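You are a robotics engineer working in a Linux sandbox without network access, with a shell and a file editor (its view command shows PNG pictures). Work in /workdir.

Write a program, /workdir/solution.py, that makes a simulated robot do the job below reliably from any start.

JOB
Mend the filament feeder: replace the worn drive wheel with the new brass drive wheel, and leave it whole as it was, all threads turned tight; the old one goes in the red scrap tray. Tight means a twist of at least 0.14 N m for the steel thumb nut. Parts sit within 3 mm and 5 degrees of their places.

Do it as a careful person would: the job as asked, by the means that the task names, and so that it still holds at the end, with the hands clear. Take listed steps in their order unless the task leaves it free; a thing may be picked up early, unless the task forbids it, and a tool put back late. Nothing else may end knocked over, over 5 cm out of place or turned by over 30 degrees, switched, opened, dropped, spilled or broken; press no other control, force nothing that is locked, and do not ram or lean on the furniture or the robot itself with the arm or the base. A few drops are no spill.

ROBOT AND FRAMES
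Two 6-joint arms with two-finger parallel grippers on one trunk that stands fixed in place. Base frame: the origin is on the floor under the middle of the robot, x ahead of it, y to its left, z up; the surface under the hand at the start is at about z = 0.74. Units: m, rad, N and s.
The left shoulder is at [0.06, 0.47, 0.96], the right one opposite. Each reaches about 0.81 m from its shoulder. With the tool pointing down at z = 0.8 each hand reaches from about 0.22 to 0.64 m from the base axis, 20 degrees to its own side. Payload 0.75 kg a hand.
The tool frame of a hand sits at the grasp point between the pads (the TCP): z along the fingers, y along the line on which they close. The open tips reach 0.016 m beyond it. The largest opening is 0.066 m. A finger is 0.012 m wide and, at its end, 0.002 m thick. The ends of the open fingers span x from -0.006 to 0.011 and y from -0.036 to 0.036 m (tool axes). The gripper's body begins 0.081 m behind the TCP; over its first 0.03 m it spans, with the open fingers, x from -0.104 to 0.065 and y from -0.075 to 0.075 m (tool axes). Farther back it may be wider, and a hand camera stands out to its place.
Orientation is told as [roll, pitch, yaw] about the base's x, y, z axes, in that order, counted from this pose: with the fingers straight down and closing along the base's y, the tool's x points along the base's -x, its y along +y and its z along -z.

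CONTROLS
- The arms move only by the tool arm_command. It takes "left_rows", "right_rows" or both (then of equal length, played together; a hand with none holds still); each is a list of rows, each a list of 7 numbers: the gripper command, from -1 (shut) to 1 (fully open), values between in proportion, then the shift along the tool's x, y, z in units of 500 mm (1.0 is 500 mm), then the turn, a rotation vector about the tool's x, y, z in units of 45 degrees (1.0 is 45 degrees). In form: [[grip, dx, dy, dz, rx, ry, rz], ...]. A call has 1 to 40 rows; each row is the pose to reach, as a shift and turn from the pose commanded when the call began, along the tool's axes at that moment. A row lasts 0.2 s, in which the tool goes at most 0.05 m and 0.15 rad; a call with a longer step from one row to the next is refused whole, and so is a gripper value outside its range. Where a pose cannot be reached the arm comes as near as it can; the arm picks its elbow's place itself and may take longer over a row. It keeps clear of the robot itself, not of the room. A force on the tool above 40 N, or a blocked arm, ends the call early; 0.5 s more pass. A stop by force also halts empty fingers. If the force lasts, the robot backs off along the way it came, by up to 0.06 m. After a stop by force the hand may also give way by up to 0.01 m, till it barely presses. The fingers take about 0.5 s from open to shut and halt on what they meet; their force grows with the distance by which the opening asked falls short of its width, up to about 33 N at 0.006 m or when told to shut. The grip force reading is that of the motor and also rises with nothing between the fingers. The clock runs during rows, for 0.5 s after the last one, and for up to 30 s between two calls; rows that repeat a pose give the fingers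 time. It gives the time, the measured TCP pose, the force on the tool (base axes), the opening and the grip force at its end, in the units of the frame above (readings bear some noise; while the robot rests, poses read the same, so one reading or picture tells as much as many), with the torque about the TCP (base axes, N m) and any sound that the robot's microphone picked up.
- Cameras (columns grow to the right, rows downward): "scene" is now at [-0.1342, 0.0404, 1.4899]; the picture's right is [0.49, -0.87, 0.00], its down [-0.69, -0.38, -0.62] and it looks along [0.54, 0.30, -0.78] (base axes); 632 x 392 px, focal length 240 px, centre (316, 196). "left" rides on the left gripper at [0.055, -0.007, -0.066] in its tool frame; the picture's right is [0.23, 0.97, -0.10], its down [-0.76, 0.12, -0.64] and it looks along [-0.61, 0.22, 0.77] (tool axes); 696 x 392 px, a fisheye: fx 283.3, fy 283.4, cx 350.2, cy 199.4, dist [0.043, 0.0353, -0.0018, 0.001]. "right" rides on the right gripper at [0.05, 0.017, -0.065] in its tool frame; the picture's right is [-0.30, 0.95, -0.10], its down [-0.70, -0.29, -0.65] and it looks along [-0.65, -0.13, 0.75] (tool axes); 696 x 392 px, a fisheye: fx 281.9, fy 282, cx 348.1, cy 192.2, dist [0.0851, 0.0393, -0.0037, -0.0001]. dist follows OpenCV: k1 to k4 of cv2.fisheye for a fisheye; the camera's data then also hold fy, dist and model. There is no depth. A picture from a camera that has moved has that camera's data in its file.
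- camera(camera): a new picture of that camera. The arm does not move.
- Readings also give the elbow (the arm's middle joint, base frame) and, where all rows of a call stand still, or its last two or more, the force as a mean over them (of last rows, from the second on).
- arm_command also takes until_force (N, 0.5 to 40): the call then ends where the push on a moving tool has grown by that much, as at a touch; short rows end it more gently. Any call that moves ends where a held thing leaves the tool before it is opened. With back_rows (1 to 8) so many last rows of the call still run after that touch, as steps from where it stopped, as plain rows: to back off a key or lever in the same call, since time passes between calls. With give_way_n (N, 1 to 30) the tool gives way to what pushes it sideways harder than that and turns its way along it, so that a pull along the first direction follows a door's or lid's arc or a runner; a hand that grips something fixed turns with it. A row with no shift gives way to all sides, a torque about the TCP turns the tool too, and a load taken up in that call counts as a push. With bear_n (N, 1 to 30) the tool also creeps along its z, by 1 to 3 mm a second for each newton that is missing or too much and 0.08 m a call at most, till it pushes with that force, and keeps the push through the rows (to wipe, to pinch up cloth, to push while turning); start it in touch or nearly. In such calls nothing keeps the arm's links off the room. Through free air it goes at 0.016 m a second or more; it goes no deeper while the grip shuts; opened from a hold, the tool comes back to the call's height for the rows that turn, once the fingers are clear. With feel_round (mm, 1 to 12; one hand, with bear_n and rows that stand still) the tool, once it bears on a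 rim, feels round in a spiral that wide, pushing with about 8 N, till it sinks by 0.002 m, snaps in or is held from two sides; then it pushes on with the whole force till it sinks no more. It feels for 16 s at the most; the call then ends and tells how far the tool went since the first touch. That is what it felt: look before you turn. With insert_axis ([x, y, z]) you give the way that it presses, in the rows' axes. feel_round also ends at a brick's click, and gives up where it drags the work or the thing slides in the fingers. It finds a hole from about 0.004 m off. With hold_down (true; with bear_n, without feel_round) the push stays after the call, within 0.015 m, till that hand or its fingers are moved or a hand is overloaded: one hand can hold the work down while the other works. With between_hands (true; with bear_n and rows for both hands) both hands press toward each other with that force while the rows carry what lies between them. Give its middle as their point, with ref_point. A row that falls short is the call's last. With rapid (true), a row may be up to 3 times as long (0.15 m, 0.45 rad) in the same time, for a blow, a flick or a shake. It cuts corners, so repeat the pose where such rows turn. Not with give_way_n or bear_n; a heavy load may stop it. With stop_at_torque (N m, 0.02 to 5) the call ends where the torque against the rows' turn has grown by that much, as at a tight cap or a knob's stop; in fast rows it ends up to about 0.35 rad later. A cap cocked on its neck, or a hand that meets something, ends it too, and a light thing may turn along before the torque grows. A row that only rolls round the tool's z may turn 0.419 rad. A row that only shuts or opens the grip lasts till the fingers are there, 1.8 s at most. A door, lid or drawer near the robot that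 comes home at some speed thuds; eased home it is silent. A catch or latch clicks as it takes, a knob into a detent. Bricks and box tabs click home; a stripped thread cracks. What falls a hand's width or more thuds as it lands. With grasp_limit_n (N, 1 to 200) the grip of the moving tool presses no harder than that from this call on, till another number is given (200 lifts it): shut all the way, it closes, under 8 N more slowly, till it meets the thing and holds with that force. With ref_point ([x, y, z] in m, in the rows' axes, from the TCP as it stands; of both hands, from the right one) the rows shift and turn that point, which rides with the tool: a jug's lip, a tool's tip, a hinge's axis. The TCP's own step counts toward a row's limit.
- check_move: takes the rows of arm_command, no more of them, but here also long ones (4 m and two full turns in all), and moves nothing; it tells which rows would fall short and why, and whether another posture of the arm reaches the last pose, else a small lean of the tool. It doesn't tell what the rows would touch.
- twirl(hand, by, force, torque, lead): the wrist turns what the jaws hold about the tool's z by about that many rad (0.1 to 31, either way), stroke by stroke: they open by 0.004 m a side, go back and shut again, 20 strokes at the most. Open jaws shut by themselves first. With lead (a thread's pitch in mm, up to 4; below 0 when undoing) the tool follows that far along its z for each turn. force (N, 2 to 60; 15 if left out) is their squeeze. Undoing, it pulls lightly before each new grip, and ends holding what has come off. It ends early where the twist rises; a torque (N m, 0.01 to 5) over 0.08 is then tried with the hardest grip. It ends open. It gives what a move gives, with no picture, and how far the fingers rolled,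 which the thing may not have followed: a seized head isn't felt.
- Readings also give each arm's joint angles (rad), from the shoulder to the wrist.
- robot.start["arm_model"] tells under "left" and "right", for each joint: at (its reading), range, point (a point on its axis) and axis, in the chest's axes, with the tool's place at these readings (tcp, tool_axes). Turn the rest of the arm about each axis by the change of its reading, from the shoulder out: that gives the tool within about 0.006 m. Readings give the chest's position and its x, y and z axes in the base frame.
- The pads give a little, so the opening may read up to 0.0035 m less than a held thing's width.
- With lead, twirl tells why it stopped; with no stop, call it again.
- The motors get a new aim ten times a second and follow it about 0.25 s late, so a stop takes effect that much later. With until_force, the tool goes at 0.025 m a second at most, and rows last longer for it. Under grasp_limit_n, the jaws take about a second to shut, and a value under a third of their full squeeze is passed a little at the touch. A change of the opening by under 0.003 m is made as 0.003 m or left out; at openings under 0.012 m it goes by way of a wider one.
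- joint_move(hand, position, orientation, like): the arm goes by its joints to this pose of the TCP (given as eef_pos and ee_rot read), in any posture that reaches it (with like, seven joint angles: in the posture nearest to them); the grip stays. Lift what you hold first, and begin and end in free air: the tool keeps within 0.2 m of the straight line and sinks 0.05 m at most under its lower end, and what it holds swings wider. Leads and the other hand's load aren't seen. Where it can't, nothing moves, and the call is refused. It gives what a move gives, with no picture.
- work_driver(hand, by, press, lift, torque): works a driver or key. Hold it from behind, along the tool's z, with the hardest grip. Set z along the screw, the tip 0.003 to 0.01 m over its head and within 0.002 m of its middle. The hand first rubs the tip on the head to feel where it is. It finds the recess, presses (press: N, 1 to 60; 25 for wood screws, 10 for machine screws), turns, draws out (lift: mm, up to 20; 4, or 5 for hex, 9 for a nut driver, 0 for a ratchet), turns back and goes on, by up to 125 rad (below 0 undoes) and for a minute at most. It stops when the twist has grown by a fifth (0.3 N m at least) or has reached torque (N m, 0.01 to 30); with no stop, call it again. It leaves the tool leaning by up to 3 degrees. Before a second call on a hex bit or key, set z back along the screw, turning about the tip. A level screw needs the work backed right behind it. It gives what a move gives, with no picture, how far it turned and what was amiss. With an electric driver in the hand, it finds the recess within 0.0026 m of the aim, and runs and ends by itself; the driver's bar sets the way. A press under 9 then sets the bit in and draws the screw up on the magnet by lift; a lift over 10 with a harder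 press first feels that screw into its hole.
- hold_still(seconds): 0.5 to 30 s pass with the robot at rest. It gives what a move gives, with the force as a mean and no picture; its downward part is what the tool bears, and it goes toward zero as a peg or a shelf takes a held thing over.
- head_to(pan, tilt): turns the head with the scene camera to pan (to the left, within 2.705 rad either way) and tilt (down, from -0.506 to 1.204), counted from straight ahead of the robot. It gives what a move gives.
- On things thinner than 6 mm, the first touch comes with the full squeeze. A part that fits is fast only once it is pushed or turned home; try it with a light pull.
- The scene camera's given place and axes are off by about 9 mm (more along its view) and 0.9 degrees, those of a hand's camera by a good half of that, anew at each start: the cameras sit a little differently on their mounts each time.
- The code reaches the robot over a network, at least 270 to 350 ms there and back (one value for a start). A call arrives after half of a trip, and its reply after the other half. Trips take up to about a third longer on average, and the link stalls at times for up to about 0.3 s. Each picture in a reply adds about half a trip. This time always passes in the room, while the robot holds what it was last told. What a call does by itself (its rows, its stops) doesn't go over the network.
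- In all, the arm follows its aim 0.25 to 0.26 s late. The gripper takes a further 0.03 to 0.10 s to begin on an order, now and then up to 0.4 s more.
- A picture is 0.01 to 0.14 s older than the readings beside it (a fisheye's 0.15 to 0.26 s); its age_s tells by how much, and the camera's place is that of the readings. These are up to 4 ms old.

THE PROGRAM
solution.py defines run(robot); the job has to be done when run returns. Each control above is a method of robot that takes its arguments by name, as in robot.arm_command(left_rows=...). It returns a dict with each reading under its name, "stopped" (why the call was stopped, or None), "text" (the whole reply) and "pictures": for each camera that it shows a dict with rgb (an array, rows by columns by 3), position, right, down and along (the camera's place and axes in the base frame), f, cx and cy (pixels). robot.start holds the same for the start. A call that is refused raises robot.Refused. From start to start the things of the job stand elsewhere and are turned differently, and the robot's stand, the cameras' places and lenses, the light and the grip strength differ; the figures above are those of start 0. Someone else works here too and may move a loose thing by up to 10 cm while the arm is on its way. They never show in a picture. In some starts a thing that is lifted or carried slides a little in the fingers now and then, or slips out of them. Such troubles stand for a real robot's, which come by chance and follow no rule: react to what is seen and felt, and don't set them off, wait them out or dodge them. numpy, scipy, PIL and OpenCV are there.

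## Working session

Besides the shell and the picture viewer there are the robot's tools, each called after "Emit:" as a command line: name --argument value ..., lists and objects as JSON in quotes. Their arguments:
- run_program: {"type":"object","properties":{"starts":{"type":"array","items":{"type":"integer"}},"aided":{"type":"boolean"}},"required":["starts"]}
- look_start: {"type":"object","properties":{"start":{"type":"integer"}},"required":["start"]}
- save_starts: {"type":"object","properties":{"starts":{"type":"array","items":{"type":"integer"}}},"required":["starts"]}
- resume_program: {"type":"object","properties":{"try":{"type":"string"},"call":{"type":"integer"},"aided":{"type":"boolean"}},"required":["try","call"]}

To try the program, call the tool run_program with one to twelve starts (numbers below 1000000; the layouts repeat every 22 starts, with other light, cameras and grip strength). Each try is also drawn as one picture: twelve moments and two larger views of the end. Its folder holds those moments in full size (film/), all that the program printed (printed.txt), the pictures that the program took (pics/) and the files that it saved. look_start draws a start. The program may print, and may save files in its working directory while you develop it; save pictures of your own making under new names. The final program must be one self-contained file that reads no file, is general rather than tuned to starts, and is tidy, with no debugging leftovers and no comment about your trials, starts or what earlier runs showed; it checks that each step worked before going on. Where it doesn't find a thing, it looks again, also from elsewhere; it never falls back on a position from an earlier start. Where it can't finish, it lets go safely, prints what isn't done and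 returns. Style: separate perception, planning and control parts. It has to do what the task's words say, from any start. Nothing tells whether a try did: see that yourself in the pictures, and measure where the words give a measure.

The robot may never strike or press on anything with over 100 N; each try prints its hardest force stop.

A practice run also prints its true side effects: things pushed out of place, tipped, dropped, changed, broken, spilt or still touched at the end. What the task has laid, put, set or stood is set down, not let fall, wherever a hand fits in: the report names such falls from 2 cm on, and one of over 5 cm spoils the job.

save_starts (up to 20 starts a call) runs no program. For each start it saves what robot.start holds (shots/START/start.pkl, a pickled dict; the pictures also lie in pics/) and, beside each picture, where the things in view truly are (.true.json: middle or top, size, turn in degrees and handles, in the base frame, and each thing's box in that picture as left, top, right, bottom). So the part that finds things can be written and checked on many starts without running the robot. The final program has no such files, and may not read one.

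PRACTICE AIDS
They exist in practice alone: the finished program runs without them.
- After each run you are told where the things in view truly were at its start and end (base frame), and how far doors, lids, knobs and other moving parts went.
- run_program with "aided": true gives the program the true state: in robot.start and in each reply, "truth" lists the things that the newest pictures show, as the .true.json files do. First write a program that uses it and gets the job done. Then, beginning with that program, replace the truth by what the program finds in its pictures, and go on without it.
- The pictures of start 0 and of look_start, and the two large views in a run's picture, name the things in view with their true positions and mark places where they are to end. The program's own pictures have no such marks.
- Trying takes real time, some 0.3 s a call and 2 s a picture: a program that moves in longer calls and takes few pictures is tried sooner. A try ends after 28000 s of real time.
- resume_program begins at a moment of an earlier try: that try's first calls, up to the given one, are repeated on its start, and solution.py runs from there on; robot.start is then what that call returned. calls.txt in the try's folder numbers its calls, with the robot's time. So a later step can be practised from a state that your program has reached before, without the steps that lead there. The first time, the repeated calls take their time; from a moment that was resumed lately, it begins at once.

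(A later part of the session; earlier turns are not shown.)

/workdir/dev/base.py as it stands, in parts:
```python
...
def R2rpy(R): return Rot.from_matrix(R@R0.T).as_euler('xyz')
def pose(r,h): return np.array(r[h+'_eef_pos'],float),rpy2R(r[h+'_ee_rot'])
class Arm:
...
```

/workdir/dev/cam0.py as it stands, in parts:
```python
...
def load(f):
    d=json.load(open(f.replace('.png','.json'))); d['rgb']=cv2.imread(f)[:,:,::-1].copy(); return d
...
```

View /tmp/m.png

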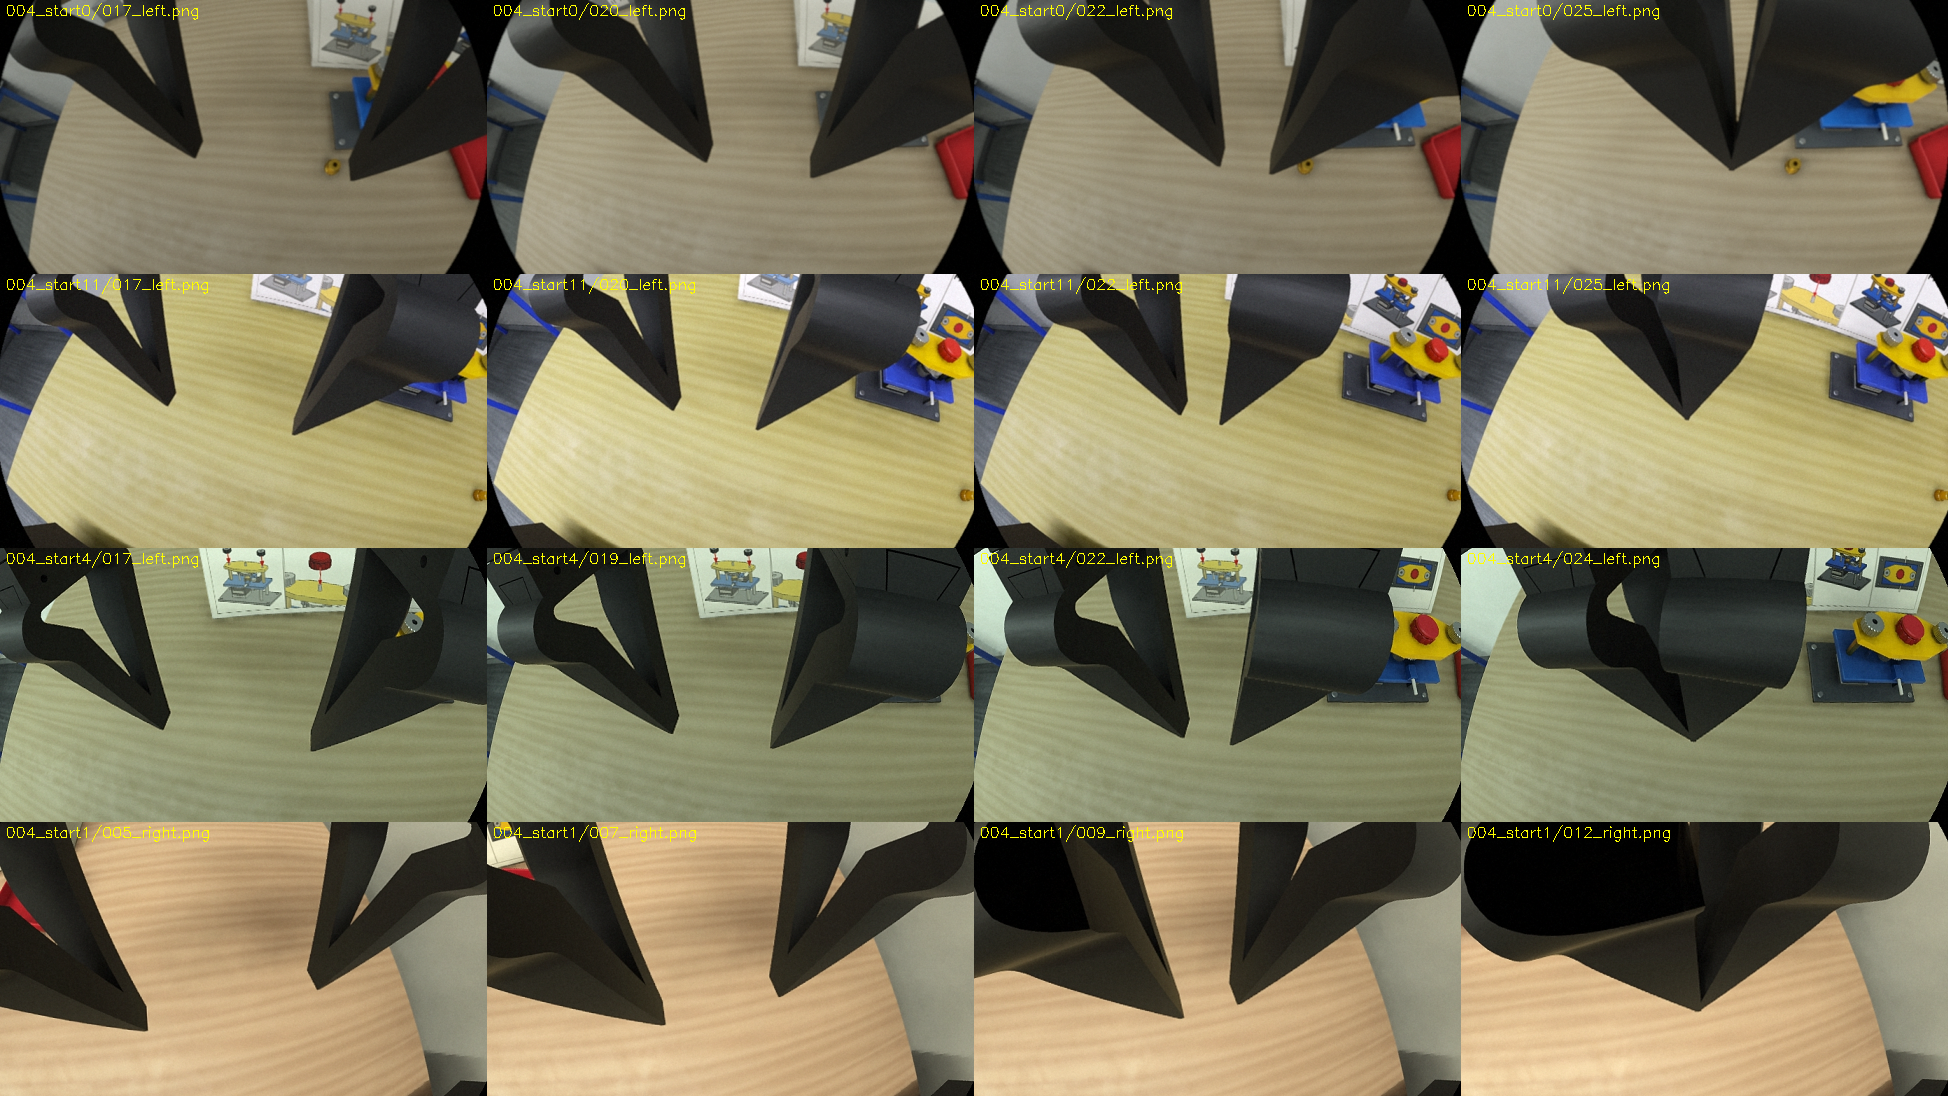

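View /tmp/m2.png

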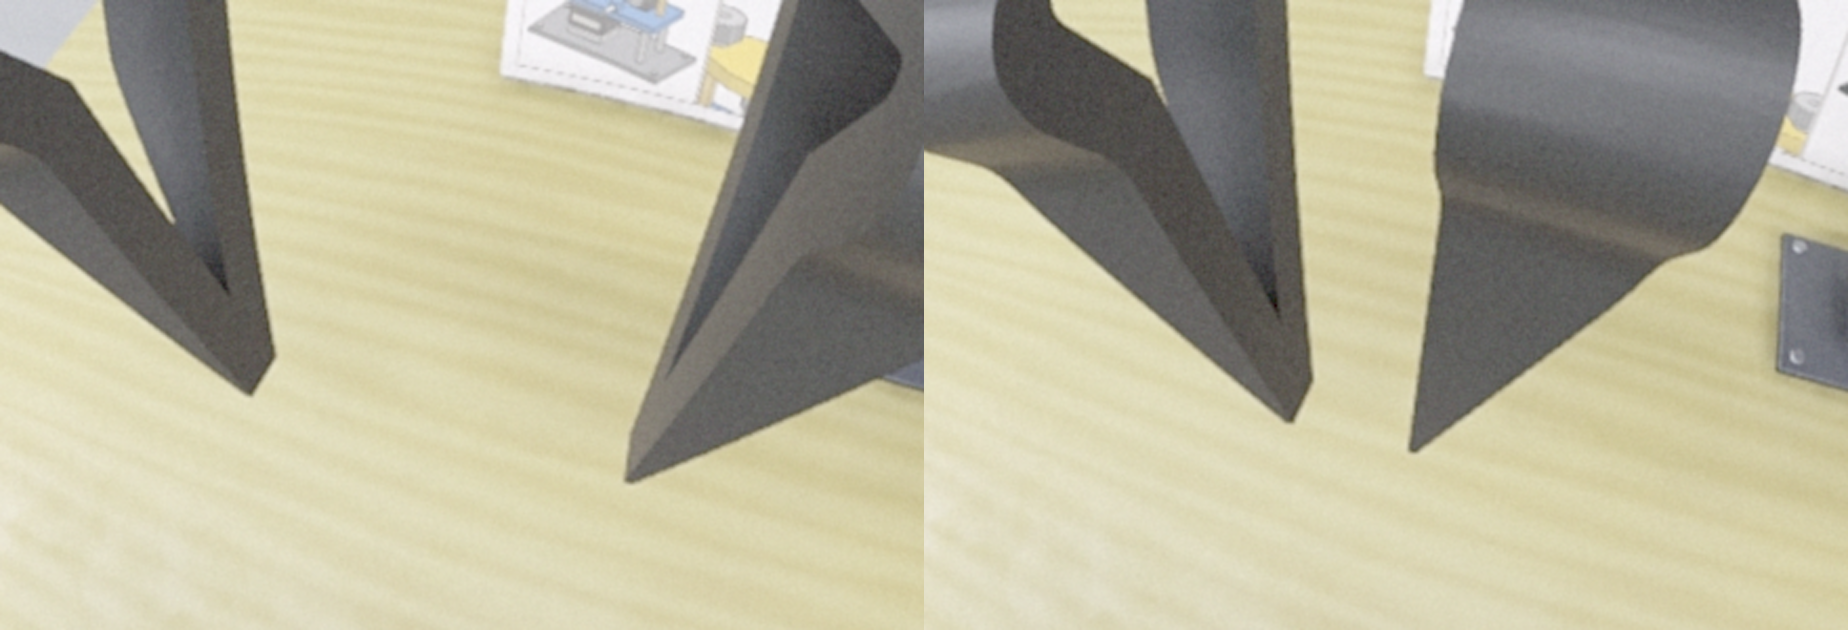

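```bash
mkdir -p /workdir/src; cd /workdir; cat > src/10_geometry.py <<'E'
import time

import cv2
import numpy as np
from scipy.spatial.transform import Rotation

UP = np.array([0.0, 0.0, 1.0])


# ======================================================================================
# Geometry. Lengths are millimetres, angles radians, poses 4 x 4 matrices.
# ======================================================================================

def unit(v):
    v = np.asarray(v, float)
    return v / np.maximum(np.linalg.norm(v, axis=-1, keepdims=True), 1e-12)


def rotation(vector):
    return cv2.Rodrigues(np.array(vector, float))[0]


def rotation_vector(matrix):
    return Rotation.from_matrix(matrix).as_rotvec()


def pose_of(position=(0, 0, 0), axes=None):
    pose = np.eye(4)
    pose[:3, 3] = position
    if axes is not None:
        pose[:3, :3] = axes
    return pose


def inverse(pose):
    return pose_of(-pose[:3, :3].T @ pose[:3, 3], pose[:3, :3].T)


def transform(pose, points):
    return np.asarray(points, float) @ pose[:3, :3].T + pose[:3, 3]


def shifted(pose, shift):
    return pose_of(pose[:3, 3] + shift, pose[:3, :3])


def raised(pose, height):
    return shifted(pose, height * UP)


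def turned(pose, vector, pivot):
    """The pose after a rotation about a point."""
    turn = rotation(vector)
    return pose_of(turn @ (pose[:3, 3] - pivot) + pivot, turn @ pose[:3, :3])


def angle_between(a, b):
    return float(np.arccos(np.clip(unit(a) @ unit(b), -1, 1)))


def turn_between(a, b):
    """Rotation vector of the shortest turn from direction a to direction b."""
    return unit(np.cross(a, b)) * angle_between(a, b)


def wrapped(angle, period=2 * np.pi):
    return (angle + period / 2) % period - period / 2


def heading_of(vector):
    return float(np.arctan2(vector[1], vector[0]))


def direction(heading):
    return np.array([np.cos(heading), np.sin(heading), 0.0])


class Solid:
    """A convex solid between two rings of corners, each counter-clockwise seen from +z."""

    def __init__(self, low, high, material, traced=True):
        n = len(low)
        self.material, self.traced = material, traced
        self.corners = np.vstack([low, high]).astype(float)
        low, high = self.corners[:n], self.corners[n:]
        i = np.arange(n)
        j = (i + 1) % n
        sides = unit(np.cross(high[j] - low[i], high[i] - low[j]))
        caps = unit([-np.cross(low, low[j]).sum(0), np.cross(high, high[j]).sum(0)])
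        self.normals = np.vstack([sides, caps])
        self.offsets = (self.normals @ self.corners.T).max(1)
        self.edges = np.vstack([np.c_[i, j], np.c_[i + n, j + n], np.c_[j, j + n]])
        self.faces = np.vstack([np.c_[i, np.full(n, n)], np.c_[i, np.full(n, n + 1)], np.c_[i, j]])
        self.middle = self.corners.mean(0)
        self.radius = np.linalg.norm(self.corners - self.middle, axis=1).max()

    def silhouette(self, eye):
        facing = self.normals @ eye > self.offsets
        return self.edges[facing[self.faces[:, 0]] != facing[self.faces[:, 1]]]

    def ranges(self, eye, rays):
        """How far each unit ray from the eye runs before it meets the solid (inf for a miss)."""
        out = np.full(len(rays), np.inf)
        to_middle = self.middle - eye
        near = to_middle @ to_middle - (rays @ to_middle) ** 2 < self.radius ** 2
        if near.any():
            slope = rays[near] @ self.normals.T
            reach = (self.offsets - self.normals @ eye) / np.where(np.abs(slope) < 1e-9, 1e-9, slope)
            enter = np.where(slope < 0, reach, -np.inf).max(1)
            leave = np.where(slope >= 0, reach, np.inf).min(1)
            out[near] = np.where((enter < leave) & (leave > 0), enter, np.inf)
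        return out


def prism(polygon, bottom, top, material, traced=True):
    polygon = np.asarray(polygon, float)
    ones = np.ones((len(polygon), 1))
    return Solid(np.hstack([polygon, bottom * ones]), np.hstack([polygon, top * ones]), material, traced)


def box(x, y, z, material, traced=True):
    return prism([(x[0], y[0]), (x[1], y[0]), (x[1], y[1]), (x[0], y[1])], z[0], z[1], material, traced)


def cylinder(radius, z, material, at=(0, 0), traced=True):
    sides = 16 if radius < 5 else 32
    angles = np.arange(sides) * 2 * np.pi / sides
    radius = radius / np.cos(np.pi / sides) ** (2 / 3)
    return prism(radius * np.c_[np.cos(angles), np.sin(angles)] + at, z[0], z[1], material, traced)
E
cat > src/20_vision.py <<'E'


# ======================================================================================
# Perception: fitting solid models to the edges of a picture.
# ======================================================================================

class Picture:
    """One picture with its lens."""

    def __init__(self, shot):
        self.rgb = cv2.GaussianBlur(np.asarray(shot["rgb"], np.float32), (0, 0), 0.6)
        self.focal = np.array([shot["f"], shot.get("fy", shot["f"])])
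        self.centre = np.array([shot["cx"], shot["cy"]])
        self.bend = np.array(shot["dist"], float) if shot.get("model") == "fisheye" else None
        axes = Rotation.from_matrix(np.array([shot["right"], shot["down"], shot["along"]]).T).as_matrix()
        self.told_pose = pose_of(1000 * np.array(shot["position"], float), axes)
        self.size = np.array(self.rgb.shape[1::-1])

    def _bent(self, angle):
        if self.bend is None:
            return np.tan(np.minimum(angle, 1.5))
        k, a2 = self.bend, np.minimum(angle, 1.5) ** 2
        return angle * (1 + a2 * (k[0] + a2 * (k[1] + a2 * (k[2] + a2 * k[3]))))

    def project(self, points):
        side = np.hypot(points[..., 0], points[..., 1]) + 1e-9
        scale = self._bent(np.arctan2(side, points[..., 2])) / side
        return points[..., :2] * scale[..., None] * self.focal + self.centre

    def rays(self, pixels):
        flat = (np.asarray(pixels, float) - self.centre) / self.focal
        radius = np.linalg.norm(flat, axis=-1, keepdims=True) + 1e-9
        table = np.linspace(0, 1.45, 600)
        angle = np.interp(radius, self._bent(table), table)
        return np.concatenate([flat / radius * np.sin(angle), np.cos(angle)], -1)

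    def shows(self, pixels, margin=4):
        inside = ((pixels >= margin) & (pixels <= self.size - 1 - margin)).all(-1)
        return inside & (self.rays(pixels)[..., 2] > 0.45)

    def colours(self, pixels):
        pixels = np.asarray(pixels, np.float32)
        grid = pixels.reshape(len(pixels), -1, 2)
        out = cv2.remap(self.rgb, grid, None, cv2.INTER_CUBIC, borderMode=cv2.BORDER_REPLICATE)
        return np.maximum(out, 0).reshape(pixels.shape[:-1] + (3,))


def tints(rgb):
    """Measures that are high on each of the materials that colour or darkness tells apart."""
    r, g, b = np.moveaxis(np.log(rgb + 12.0), -1, 0)
    warm = (r + g) / 2 - b
    return {"blue": b - r, "red": r - g, "yellow": warm, "brass": warm, "dark": -(r + g + b) / 3,
            "finger": -np.maximum(np.maximum(r, g), b)}


class Body:
    """Solids with their pose in the camera's frame."""

    def __init__(self, solids, pose):
        self.solids, self.pose = solids, pose


def first_hits(bodies, rays):
    """Range and material of what each ray from the camera meets first."""
    ranges = np.full(len(rays), np.inf)
    materials = np.full(len(rays), "", dtype="U8")
    for body in bodies:
        eye, local = inverse(body.pose)[:3, 3], rays @ body.pose[:3, :3]
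        for solid in body.solids:
            reach = solid.ranges(eye, local)
            nearer = reach < ranges - 1e-3
            ranges[nearer], materials[nearer] = reach[nearer], solid.material
    return ranges, materials


class Outline:
    """Points on the visible outline of a body, and the edges that the picture has across it."""

    STEP = 0.5

    def __init__(self, picture, body, others=(), spacing=4.0):
        self.picture = picture
        eye = inverse(body.pose)[:3, 3]
        starts, ends, middles, self.source = [], [], [], []
        for index, solid in enumerate(body.solids):
            if solid.traced:
                edges = solid.silhouette(eye)
                starts.append(solid.corners[edges[:, 0]])
                ends.append(solid.corners[edges[:, 1]])
                middles.append(np.tile(solid.middle, (len(edges), 1)))
                self.source.append(np.c_[np.full(len(edges), index), edges])
        starts, ends, middles = np.vstack(starts), np.vstack(ends), np.vstack(middles)

        def pixels_of(points):
            return picture.project(transform(body.pose, points))

        lengths = np.minimum(np.linalg.norm(pixels_of(ends) - pixels_of(starts), axis=1), 600)
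        total = np.r_[0, np.cumsum(lengths)]
        marks = np.arange(spacing / 2, total[-1], spacing)
        edge = np.searchsorted(total, marks) - 1
        share = ((marks - total[edge]) / lengths[edge])[:, None]
        points = starts[edge] + share * (ends - starts)[edge]
        pixels = pixels_of(points)
        along = unit(pixels_of(points + 0.05 * unit(ends - starts)[edge]) - pixels)
        normals = np.c_[along[:, 1], -along[:, 0]]
        inward = pixels_of(points + 0.05 * unit(middles[edge] - points)) - pixels
        normals *= -np.sign((normals * inward).sum(1))[:, None]

        bodies = [body, *others]
        seen = transform(body.pose, points)
        depth = np.linalg.norm(seen, axis=1)
        own = np.array([solid.material for solid in body.solids], dtype="U8")[np.vstack(self.source)[edge, 0]]
        hits = [first_hits(bodies, picture.rays(pixels + k * normals)) for k in (-2.0, 0.3, 3.0)]
        keep = picture.shows(pixels) & (seen[:, 2] > 0) & (hits[1][0] > depth - 1.0) & (hits[2][0] > depth - 4.0)
        keep &= (hits[0][1] == own) & (hits[1][1] != own) & (hits[2][1] == hits[1][1])
        self.source = np.c_[np.vstack(self.source)[edge], share][keep]
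        self.points, self.pixels, self.normals = points[keep], pixels[keep], normals[keep]
        self.inner, self.outer = own[keep], hits[2][1][keep]

    def __len__(self):
        return len(self.points)

    def search(self, reach):
        """Rates every place within reach (pixels) across the outline as the edge looked for."""
        side = int(round(2.0 / self.STEP))
        count = int(np.ceil(reach / self.STEP)) + side
        across = np.arange(-count, count + 1) * self.STEP
        along = np.c_[-self.normals[:, 1], self.normals[:, 0]]
        line = self.pixels[:, None] + across[:, None] * self.normals[:, None]
        rgb = np.mean([self.picture.colours(line + k * along[:, None]) for k in (-1.0, 0.0, 1.0)], 0)
        slope = np.linalg.norm(rgb[:, 2:] - rgb[:, :-2], axis=2)[:, side - 1:1 - side]
        before, after = tints(rgb[:, :-2 * side]), tints(rgb[:, 2 * side:])
        known, change = np.zeros(len(self), bool), np.zeros_like(slope)
        for name in before:
            for materials, sign in ((self.inner, 1), (self.outer, -1)):
                rows = (materials == name) & ~known
                change[rows] = sign * (before[name] - after[name])[rows]
                known |= rows
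        level = rgb[:, side:-side].mean(2) + 30
        rating = np.clip((slope / level - 0.04) / 0.12, 0, 1)
        rating *= np.where(known[:, None], np.clip((change - 0.08) / 0.25, 0, 1), 0.5)
        left, mid, right = slope[:, :-2], slope[:, 1:-1], slope[:, 2:]
        peak = (mid > left) & (mid >= right)
        fine = np.where(peak, (left - right) / (2 * np.minimum(left + right - 2 * mid, -1e-6)), 0)
        self.offsets = across[side + 1:-side - 1] + fine * self.STEP
        self.ratings = np.where(peak, rating[:, 1:-1], 0)
        return self

    def best_shift(self, reach, spread=None):
        """The shift of the whole outline, within reach, that lays most of it on rated edges."""
        smooth = cv2.GaussianBlur(self.ratings.astype(np.float32), (13, 1), 2.5)
        steps = np.arange(-reach, reach + 0.1, 1.0)
        shifts = np.array([(x, y) for x in steps for y in steps if np.hypot(x, y) <= reach])
        columns = np.round(shifts @ self.normals.T / self.STEP).astype(int) + smooth.shape[1] // 2
        votes = smooth[np.arange(len(self)), np.clip(columns, 0, smooth.shape[1] - 1)].sum(1)
        return shifts[np.argmax(votes * (1 - 0.2 * (shifts ** 2).sum(1) / reach ** 2))]

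    def matches(self, expected, spread):
        """For each point, the edge near where it is expected, and a weight for it."""
        weights = self.ratings * np.exp(-0.5 * ((self.offsets - expected[:, None]) / spread) ** 2)
        rows, best = np.arange(len(self)), weights.argmax(1)
        return self.offsets[rows, best], weights[rows, best]


class Fit:
    """A fitted pose, with the share of the outline found and the covariance of the pose."""

    def __init__(self, pose, support=0.0, count=0, covariance=None):
        self.pose, self.support, self.count = pose, support, count
        self.covariance = np.eye(6) * 1e4 if covariance is None else covariance


def belief(shift, turn, axes=None):
    """Information matrix for standard deviations of shift and turn along the given axes."""
    axes = np.eye(3) if axes is None else axes
    matrix = np.zeros((6, 6))
    matrix[:3, :3] = axes @ np.diag(np.broadcast_to(shift, 3) ** -2.0) @ axes.T
    matrix[3:, 3:] = axes @ np.diag(np.broadcast_to(turn, 3) ** -2.0) @ axes.T
    return matrix


def fit_pose(picture, body, others, prior, reach, pivot=(0, 0, 0), spacing=4.0):
    """Moves a body so that its outline lies on the picture's edges.

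    The body's pose is the first guess, right to within reach (pixels); prior is the information
    that the guess carries about the pivot (a point of the body) and the axes.
    """
    guess = body.pose
    body = Body(body.solids, guess)
    anchor = transform(guess, pivot)
    stages = [(reach, [4.0, 3.0, 2.5]), (6, [2.5, 2.0, 1.5]), (4, [1.5, 1.0, 0.8, 0.8])]
    for stage, (span, spreads) in enumerate(stages):
        outline = Outline(picture, body, others, spacing)
        if len(outline) < 8:
            return Fit(guess)
        outline.search(span + (6 if stage == 0 else 0))
        expected = np.zeros(len(outline))
        if stage == 0 and reach > 3:
            expected = outline.normals @ outline.best_shift(reach)
        for spread in spreads:
            for _ in range(2):
                found, weights = outline.matches(expected, spread)
                seen, centre = transform(body.pose, outline.points), transform(body.pose, pivot)
                pixels = picture.project(seen)
                slope = np.stack([((picture.project(seen + 0.01 * e) - pixels) * outline.normals).sum(1) / 0.01
                                  for e in np.eye(3)], 1)
                rows = np.hstack([slope, np.cross(seen - centre, slope)])
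                error = found - ((pixels - outline.pixels) * outline.normals).sum(1)
                weights = weights * spacing / (4.0 * max(spread, 1.0) ** 2)
                drift = np.r_[centre - anchor, rotation_vector(body.pose[:3, :3] @ guess[:3, :3].T)]
                information = rows.T @ (rows * weights[:, None]) + prior
                step = np.linalg.solve(information, rows.T @ (weights * error) - prior @ drift)
                body.pose = shifted(turned(body.pose, step[3:], centre), step[:3])
                expected = found - error + rows @ step
    found, weights = outline.matches(expected, 1.5)
    hit = (np.abs(found - expected) < 1.2) & (weights > 0.1)
    return Fit(body.pose, float(hit.mean()), int(hit.sum()), np.linalg.inv(information))
E
cat > dev/util.py <<'E'
import json,pickle,glob,sys,os
from scipy.optimize import least_squares
np.set_printoptions(suppress=True,linewidth=200,precision=2)
def loadshot(f):
    d=json.load(open(f.replace('.png','.json'))); d['rgb']=cv2.imread(f)[:,:,::-1].copy(); return d
def readpose(r,h): return pose_of(1000*np.array(r[h+'_eef_pos']),Rotation.from_euler('xyz',r[h+'_ee_rot']).as_matrix()@np.diag([-1.,1,-1]))
def overlay(pic,bodies,sc=3,crop=None,gamma=0.8,flip=True):
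    im=np.clip(pic.rgb,0,255)[:,:,::-1]; im=(255*(im/255)**gamma).astype(np.uint8)
    im=cv2.resize(im,None,fx=sc,fy=sc,interpolation=cv2.INTER_CUBIC)
    for b in bodies:
        if not any(s.traced for s in b.solids): continue
        o=Outline(pic,b,[x for x in bodies if x is not b],3.0)
        if not len(o): continue
        o.search(4); f,w=o.matches(np.zeros(len(o)),1.5)
        for p,ok in zip(o.pixels,(np.abs(f)<1.2)&(w>.1)):
            cv2.circle(im,tuple(int(round(v*16)) for v in (p+.5)*sc-.5),16,(0,255,0) if ok else (255,0,255),-1,cv2.LINE_AA,4)
    if flip: im=im[::-1,::-1]
    if crop is not None: im=im[int(crop[1]*sc):int(crop[3]*sc),int(crop[0]*sc):int(crop[2]*sc)]
    return np.ascontiguousarray(im)
def sheet(ims,cols,out='/tmp/m.png',labels=None):
    H=max(i.shape[0] for i in ims);W=max(i.shape[1] for i in ims)
    ims=[cv2.copyMakeBorder(i,0,H-i.shape[0],0,W-i.shape[1],cv2.BORDER_CONSTANT) for i in ims]
    if labels:
        for i,l in zip(ims,labels): cv2.putText(i,str(l),(4,14),0,.5,(0,255,255),1)
    while len(ims)%cols: ims.append(np.zeros_like(ims[0]))
    cv2.imwrite(out,np.vstack([np.hstack(ims[i:i+cols]) for i in range(0,len(ims),cols)]))
def src_points(solids,source):
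    out=np.zeros((len(source),3))
    for k in np.unique(source[:,0]).astype(int):
        m=source[:,0]==k; c=solids[k].corners; a=c[source[m,1].astype(int)]; b=c[source[m,2].astype(int)]
        out[m]=a+source[m,3:4]*(b-a)
    return out
E
cat > dev/fitfinger.py <<'E'
for f in ['src/10_geometry.py','src/20_vision.py','dev/util.py']: exec(open(f).read())
par=dict(x0=-6,x1=6,t=1.0,X0=-14,X1=20,Tn=15,Tf=15,dy=0.,dY=0.,zt=16.,dz=0.)
def fingers(p,gap):
    out=[]
    for sg in (1,-1):
        h=gap/2+p['dy'];H=gap/2+p['dY']
        tip=[(p['x0'],h,p['zt']+p['dz']),(p['x1'],h,p['zt']),(p['x1'],h+p['t'],p['zt']),(p['x0'],h+p['t'],p['zt']+p['dz'])]
        top=[(p['X0'],H,-14),(p['X1'],H,-14),(p['X1'],H+p['Tn'],-14),(p['X0'],H+p['Tf'],-14)]
        r=[np.array(a)*[1,sg,1] for a in (top,tip)]
        if sg<0: r=[a[::-1] for a in r]
        out.append(Solid(r[0],r[1],'finger'))
    return out
G=[]
for f in sorted(glob.glob('runs/004_*/fingers.pkl')):
    D=pickle.load(open(f,'rb'))
    for h in ('left','right'):
        L=[(Picture(pic),r[h+'_finger_gap']*1000,inverse(Picture(pic).told_pose)@readpose(r,h)) for hh,g,r,pic in D if hh==h and g>-1]
        G.append(dict(name=f[5:17]+h,pics=[(a,b) for a,b,c in L],told=L[0][2],x=np.zeros(6)))
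def P(g,x): return shifted(turned(g['told'],x[3:]/100,np.zeros(3)),x[:3])
for g in G:
    pic,gap=g['pics'][0]
    fit=fit_pose(pic,Body(fingers(par,gap),g['told']),[],belief(3,.005),30)
    g['x'][:3]=fit.pose[:3,3]-g['told'][:3,3]
keys=list(par);p0=np.array(list(par.values()),float);pv=p0.copy()
sig=np.array([1,1,1,10,10,10,3,1,2,.1,1])
for reach,spread in [(14,8),(12,6),(8,4),(5,2),(3,1),(3,.7)]:
    O=[]
    for gi,g in enumerate(G):
        for pic,gap in g['pics']:
            o=Outline(pic,Body(fingers(dict(zip(keys,pv)),gap),P(g,g['x'])),[],6).search(reach)
            f,w=o.matches(np.zeros(len(o)),spread); w=w*(o.points[:,2]>-12)
            O.append((gi,pic,gap,o,f,np.sqrt(w)))
    def res(x,only=None):
        p=dict(zip(keys,x[:len(keys)]));X=x[len(keys):].reshape(-1,6);r=[]
        for gi,pic,gap,o,f,w in O:
            px=pic.project(transform(P(G[gi],X[gi]),src_points(fingers(p,gap),o.source)))
            r.append((((px-o.pixels)*o.normals).sum(1)-f)*w/spread*.5)
        return np.concatenate(r+[(x[:len(keys)]-p0)/sig,(X/[3,3,3,.5,.5,.5]).ravel()])
    x=np.r_[pv,np.concatenate([g['x'] for g in G])]
    r=res(x);J=np.array([(res(x+1e-3*e)-r)/1e-3 for e in np.eye(len(x))]).T
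    x=x-np.linalg.lstsq(J,r,rcond=None)[0]
    pv=x[:len(keys)]
    for g,v in zip(G,x[len(keys):].reshape(-1,6)): g['x']=v
    print(spread,np.sqrt(np.mean(r**2))*spread*2,dict(zip(keys,np.round(pv,2).tolist())))
for g in G:
    print(g['name'],inverse(P(g,g['x']))[:3,3],inverse(P(g,g['x']))[:3,3]-inverse(g['told'])[:3,3],np.degrees(g['x'][3:]/100))
sheet([overlay(pic,[Body(fingers(dict(zip(keys,pv)),gap),P(g,g['x']))],1.3,(120,0,600,300)) for g in G[:8:2]+G[1:4:2] for pic,gap in g['pics'][::2]],3)
E
time python3 dev/fitfinger.py
```

```text
8 2.8913509451497257 {'x0': -4.77, 'x1': 6.36, 't': 1.14, 'X0': -11.38, 'X1': 16.95, 'Tn': 13.86, 'Tf': 15.0, 'dy': -0.08, 'dY': 1.4, 'zt': 16.0, 'dz': -0.39}
6 2.5317767471359924 {'x0': -4.28, 'x1': 6.81, 't': 1.35, 'X0': -11.78, 'X1': 13.68, 'Tn': 16.44, 'Tf': 15.0, 'dy': -0.09, 'dY': 1.99, 'zt': 16.0, 'dz': -0.45}
4 1.71820460579907 {'x0': -3.79, 'x1': 7.0, 't': 1.33, 'X0': -12.44, 'X1': 12.97, 'Tn': 13.55, 'Tf': 15.0, 'dy': -0.03, 'dY': 2.51, 'zt': 16.0, 'dz': -0.64}
2 0.9287552393039827 {'x0': -3.37, 'x1': 6.93, 't': 1.57, 'X0': -12.93, 'X1': 12.82, 'Tn': 13.53, 'Tf': 15.0, 'dy': -0.06, 'dY': 2.69, 'zt': 16.0, 'dz': -0.62}
1 0.49728799966575893 {'x0': -3.18, 'x1': 6.9, 't': 1.6, 'X0': -13.13, 'X1': 12.94, 'Tn': 12.56, 'Tf': 15.0, 'dy': -0.02, 'dY': 2.78, 'zt': 15.99, 'dz': -0.52}
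0.7 0.36890951571336406 {'x0': -3.08, 'x1': 6.9, 't': 1.56, 'X0': -13.25, 'X1': 12.84, 'Tn': 12.65, 'Tf': 15.0, 'dy': -0.01, 'dY': 2.82, 'zt': 15.99, 'dz': -0.32}
004_start0/fleft [ 51.84  -7.64 -64.95] [-3.48 -0.5   0.36] [0.04 0.07 0.08]
004_start0/fright [ 47.28  11.33 -67.76] [-3.3  -5.4  -2.35] [ 0.12  0.22 -0.36]
004_start1/fleft [ 54.7  -15.61 -71.18] [ 2.72 -3.09 -7.22] [ 0.03  0.02 -0.29]
004_start1/fright [ 39.88  10.17 -59.3 ] [-6.46  0.22  6.15] [0.16 0.12 0.5 ]
004_start11/left [ 58.92 -23.54 -66.94] [ 4.36 -2.97  1.87] [-0.08  0.04 -0.03]
004_start11/right [ 50.31   9.56 -66.7 ] [-5.43  0.2   0.32] [ 0.06 -0.    0.03]
004_start2/fleft [ 40.79 -10.2  -59.78] [-8.36  3.65  4.72] [ 0.04 -0.07  0.03]
004_start2/fright [ 43.93   7.87 -63.97] [-7.16 -1.45  6.12] [ 0.07 -0.04 -0.  ]
004_start3/fleft [ 55.77 -12.33 -72.37] [ 6.01  1.87 -6.97] [-0.04 -0.08  0.1 ]
004_start3/fright [ 52.29  14.66 -65.4 ] [0.05 4.28 3.01] [-0.02 -0.05 -0.07]
004_start4/fleft [ 48.96 -17.24 -72.67] [ 3.87 -1.48 -7.53] [ 0.08 -0.1   0.03]
004_start4/fright [ 44.92   9.58 -62.35] [-4.24 -4.56  5.15] [ 0.05 -0.1   0.39]
004_start5/fleft [ 51.36 -13.1  -72.93] [ 4.37 -3.19 -9.52] [-0.04 -0.07  0.25]
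004_start5/fright [ 40.02   7.33 -64.32] [-7.51 -7.24  5.07] [ 0.04 -0.02  0.09]
004_start6/fleft [ 55.02 -17.87 -60.61] [ 2.29 -3.78  3.28] [-0.14 -0.09  0.67]
004_start6/fright [ 46.14  12.36 -59.72] [-7.58 -0.12  5.33] [-0.   -0.12  0.14]
004_start7/fleft [ 54.92 -17.19 -75.43] [-0.12 -7.44 -6.94] [0.07 0.02 0.05]
004_start7/fright [ 38.41  17.23 -60.7 ] [-8.27  0.33  4.51] [ 0.03 -0.13  0.16]
004_start9/fleft [ 57.95 -22.84 -74.25] [ 7.53 -5.6  -5.28] [-0.05  0.12 -0.08]
004_start9/fright [ 45.29  13.54 -59.32] [-3.07  2.62  5.22] [-0.02  0.03 -0.25]
real	0m19.046s
user	0m19.874s
sys	0m0.284s
```

View /tmp/m.png

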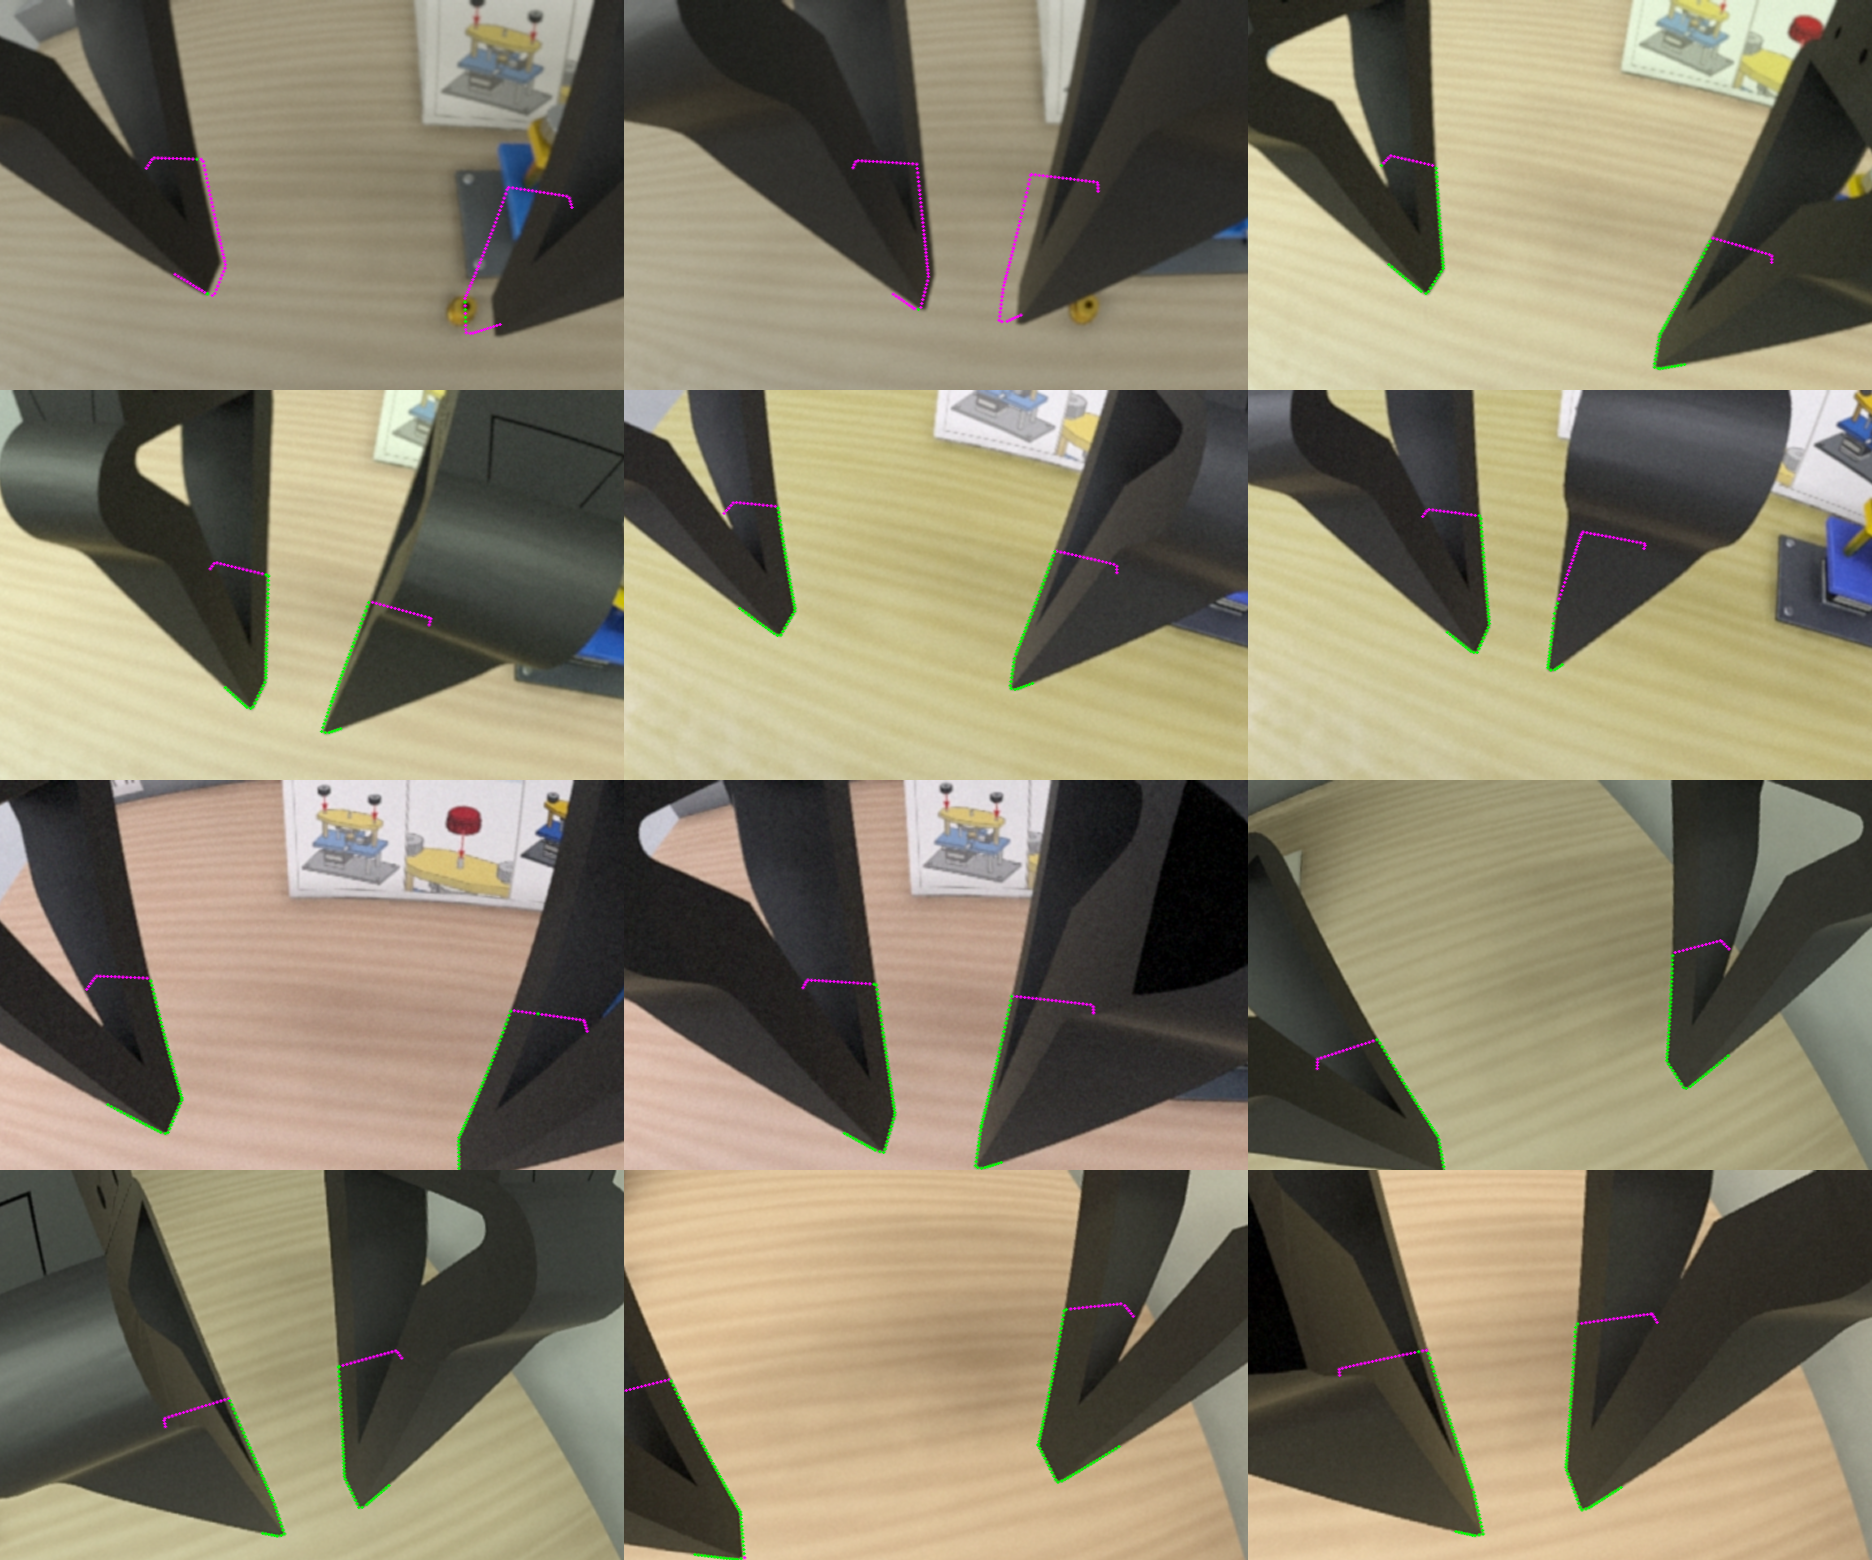

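```bash
cd /workdir; python3 - <<'E'
s=open('dev/fitfinger.py').read()
s=s.replace("par=dict(x0=-6,x1=6,t=1.0,X0=-14,X1=20,Tn=15,Tf=15,dy=0.,dY=0.,zt=16.,dz=0.)","par=dict(x0=-3.5,x1=6.5,t=1.5,X0=-13,X1=15,Tn=15,Tf=15,dy=0.,dY=2.8,zt=16.,dz=0.)")
s=s.replace("p['Tf']","p['Tn']").replace("+p['dz']","")
s=s.replace("""    fit=fit_pose(pic,Body(fingers(par,gap),g['told']),[],belief(3,.005),30)
""","""    fit=max((fit_pose(pic,Body(fingers(par,gap),shifted(g['told'],[0,0,d])),[],belief(3,.005),30) for d in (-10,-5,0,5,10)),key=lambda f:f.support)
""")
s=s.replace("[(14,8),(12,6),(8,4),(5,2),(3,1),(3,.7)]","[(14,8),(12,6),(8,4),(8,3),(5,2),(5,2),(3,1),(3,1),(3,.7),(3,.7)]")
open('dev/fitfinger.py','w').write(s)
E
time python3 dev/fitfinger.py
```

```text
8 3.368357621692059 {'x0': -2.56, 'x1': 7.58, 't': 1.47, 'X0': -10.28, 'X1': 14.39, 'Tn': 10.34, 'Tf': 15.0, 'dy': 0.45, 'dY': 2.47, 'zt': 15.99, 'dz': 0.0}
6 2.1366036589481725 {'x0': -2.46, 'x1': 7.66, 't': 1.5, 'X0': -10.31, 'X1': 14.58, 'Tn': 11.05, 'Tf': 15.0, 'dy': 0.41, 'dY': 2.41, 'zt': 15.99, 'dz': -0.0}
4 1.4852590182534549 {'x0': -2.29, 'x1': 7.77, 't': 1.47, 'X0': -10.74, 'X1': 14.41, 'Tn': 11.39, 'Tf': 15.0, 'dy': 0.29, 'dY': 2.49, 'zt': 15.98, 'dz': -0.0}
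3 1.1568056835474931 {'x0': -2.13, 'x1': 7.87, 't': 1.48, 'X0': -11.22, 'X1': 14.29, 'Tn': 11.6, 'Tf': 15.0, 'dy': 0.18, 'dY': 2.61, 'zt': 15.97, 'dz': -0.0}
2 0.815344806623299 {'x0': -2.02, 'x1': 7.97, 't': 1.54, 'X0': -11.72, 'X1': 14.23, 'Tn': 11.75, 'Tf': 15.0, 'dy': 0.08, 'dY': 2.73, 'zt': 15.96, 'dz': -0.0}
2 0.7944414340647884 {'x0': -1.97, 'x1': 8.0, 't': 1.55, 'X0': -11.84, 'X1': 14.19, 'Tn': 11.85, 'Tf': 15.0, 'dy': 0.07, 'dY': 2.76, 'zt': 15.96, 'dz': -0.0}
1 0.44425014567885796 {'x0': -1.91, 'x1': 8.04, 't': 1.6, 'X0': -12.06, 'X1': 14.16, 'Tn': 11.95, 'Tf': 15.0, 'dy': 0.02, 'dY': 2.81, 'zt': 15.95, 'dz': -0.0}
1 0.43102310757519924 {'x0': -1.9, 'x1': 8.04, 't': 1.6, 'X0': -12.15, 'X1': 14.12, 'Tn': 11.98, 'Tf': 15.0, 'dy': 0.01, 'dY': 2.83, 'zt': 15.95, 'dz': 0.0}
0.7 0.3182794526548811 {'x0': -1.89, 'x1': 8.04, 't': 1.63, 'X0': -12.21, 'X1': 14.12, 'Tn': 12.0, 'Tf': 15.0, 'dy': 0.0, 'dY': 2.84, 'zt': 15.95, 'dz': 0.0}
0.7 0.315188576069018 {'x0': -1.89, 'x1': 8.04, 't': 1.62, 'X0': -12.21, 'X1': 14.11, 'Tn': 12.01, 'Tf': 15.0, 'dy': 0.0, 'dY': 2.84, 'zt': 15.95, 'dz': 0.0}
004_start0/fleft [ 47.06  -4.3  -54.86] [-8.26  2.85 10.44] [-0.17  0.02 -0.02]
004_start0/fright [ 48.36  11.36 -67.74] [-2.22 -5.37 -2.34] [ 0.11  0.25 -0.44]
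004_start1/fleft [ 55.71 -15.62 -71.41] [ 3.73 -3.09 -7.45] [-0.07  0.   -0.41]
004_start1/fright [ 40.93  10.31 -59.18] [-5.41  0.36  6.27] [0.15 0.21 0.59]
004_start11/left [ 60.17 -23.69 -66.67] [ 5.61 -3.12  2.13] [ 0.03 -0.02 -0.06]
004_start11/right [ 45.84  11.66 -51.29] [-9.89  2.3  15.73] [ 0.13 -0.02  0.22]
004_start2/fleft [ 41.77 -10.21 -59.83] [-7.38  3.65  4.67] [-0.07 -0.08 -0.01]
004_start2/fright [ 45.23   7.79 -63.62] [-5.86 -1.53  6.48] [ 0.23 -0.09  0.03]
004_start3/fleft [ 56.69 -12.28 -72.61] [ 6.93  1.92 -7.2 ] [-0.17 -0.07  0.16]
004_start3/fright [ 53.47  14.74 -65.28] [1.23 4.36 3.13] [ 0.04 -0.02 -0.1 ]
004_start4/fleft [ 49.57 -16.95 -71.37] [ 4.48 -1.18 -6.23] [0.06 0.11 0.12]
004_start4/fright [ 46.14   9.42 -62.18] [-3.02 -4.71  5.31] [ 0.09 -0.2   0.46]
004_start5/fleft [ 52.23 -13.11 -73.16] [ 5.23 -3.2  -9.75] [-0.23 -0.1   0.29]
004_start5/fright [ 40.03   6.82 -62.06] [-7.49 -7.76  7.33] [0.   0.2  0.05]
004_start6/fleft [ 55.8  -18.   -60.87] [ 3.08 -3.9   3.01] [-0.34 -0.2   0.86]
004_start6/fright [ 46.24  12.38 -58.07] [-7.48 -0.11  6.98] [0.04 0.27 0.01]
004_start7/fleft [ 56.17 -17.29 -75.33] [ 1.13 -7.53 -6.84] [ 0.15 -0.    0.07]
004_start7/fright [ 37.15  14.51 -54.32] [-9.53 -2.38 10.9 ] [ 0.08 -0.34 -0.28]
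004_start9/fleft [ 59.23 -22.84 -74.19] [ 8.81 -5.59 -5.21] [ 0.01  0.14 -0.16]
004_start9/fright [ 46.31  13.55 -59.33] [-2.05  2.64  5.2 ] [-0.09  0.05 -0.29]
real	0m32.426s
user	0m35.347s
sys	0m0.381s
```

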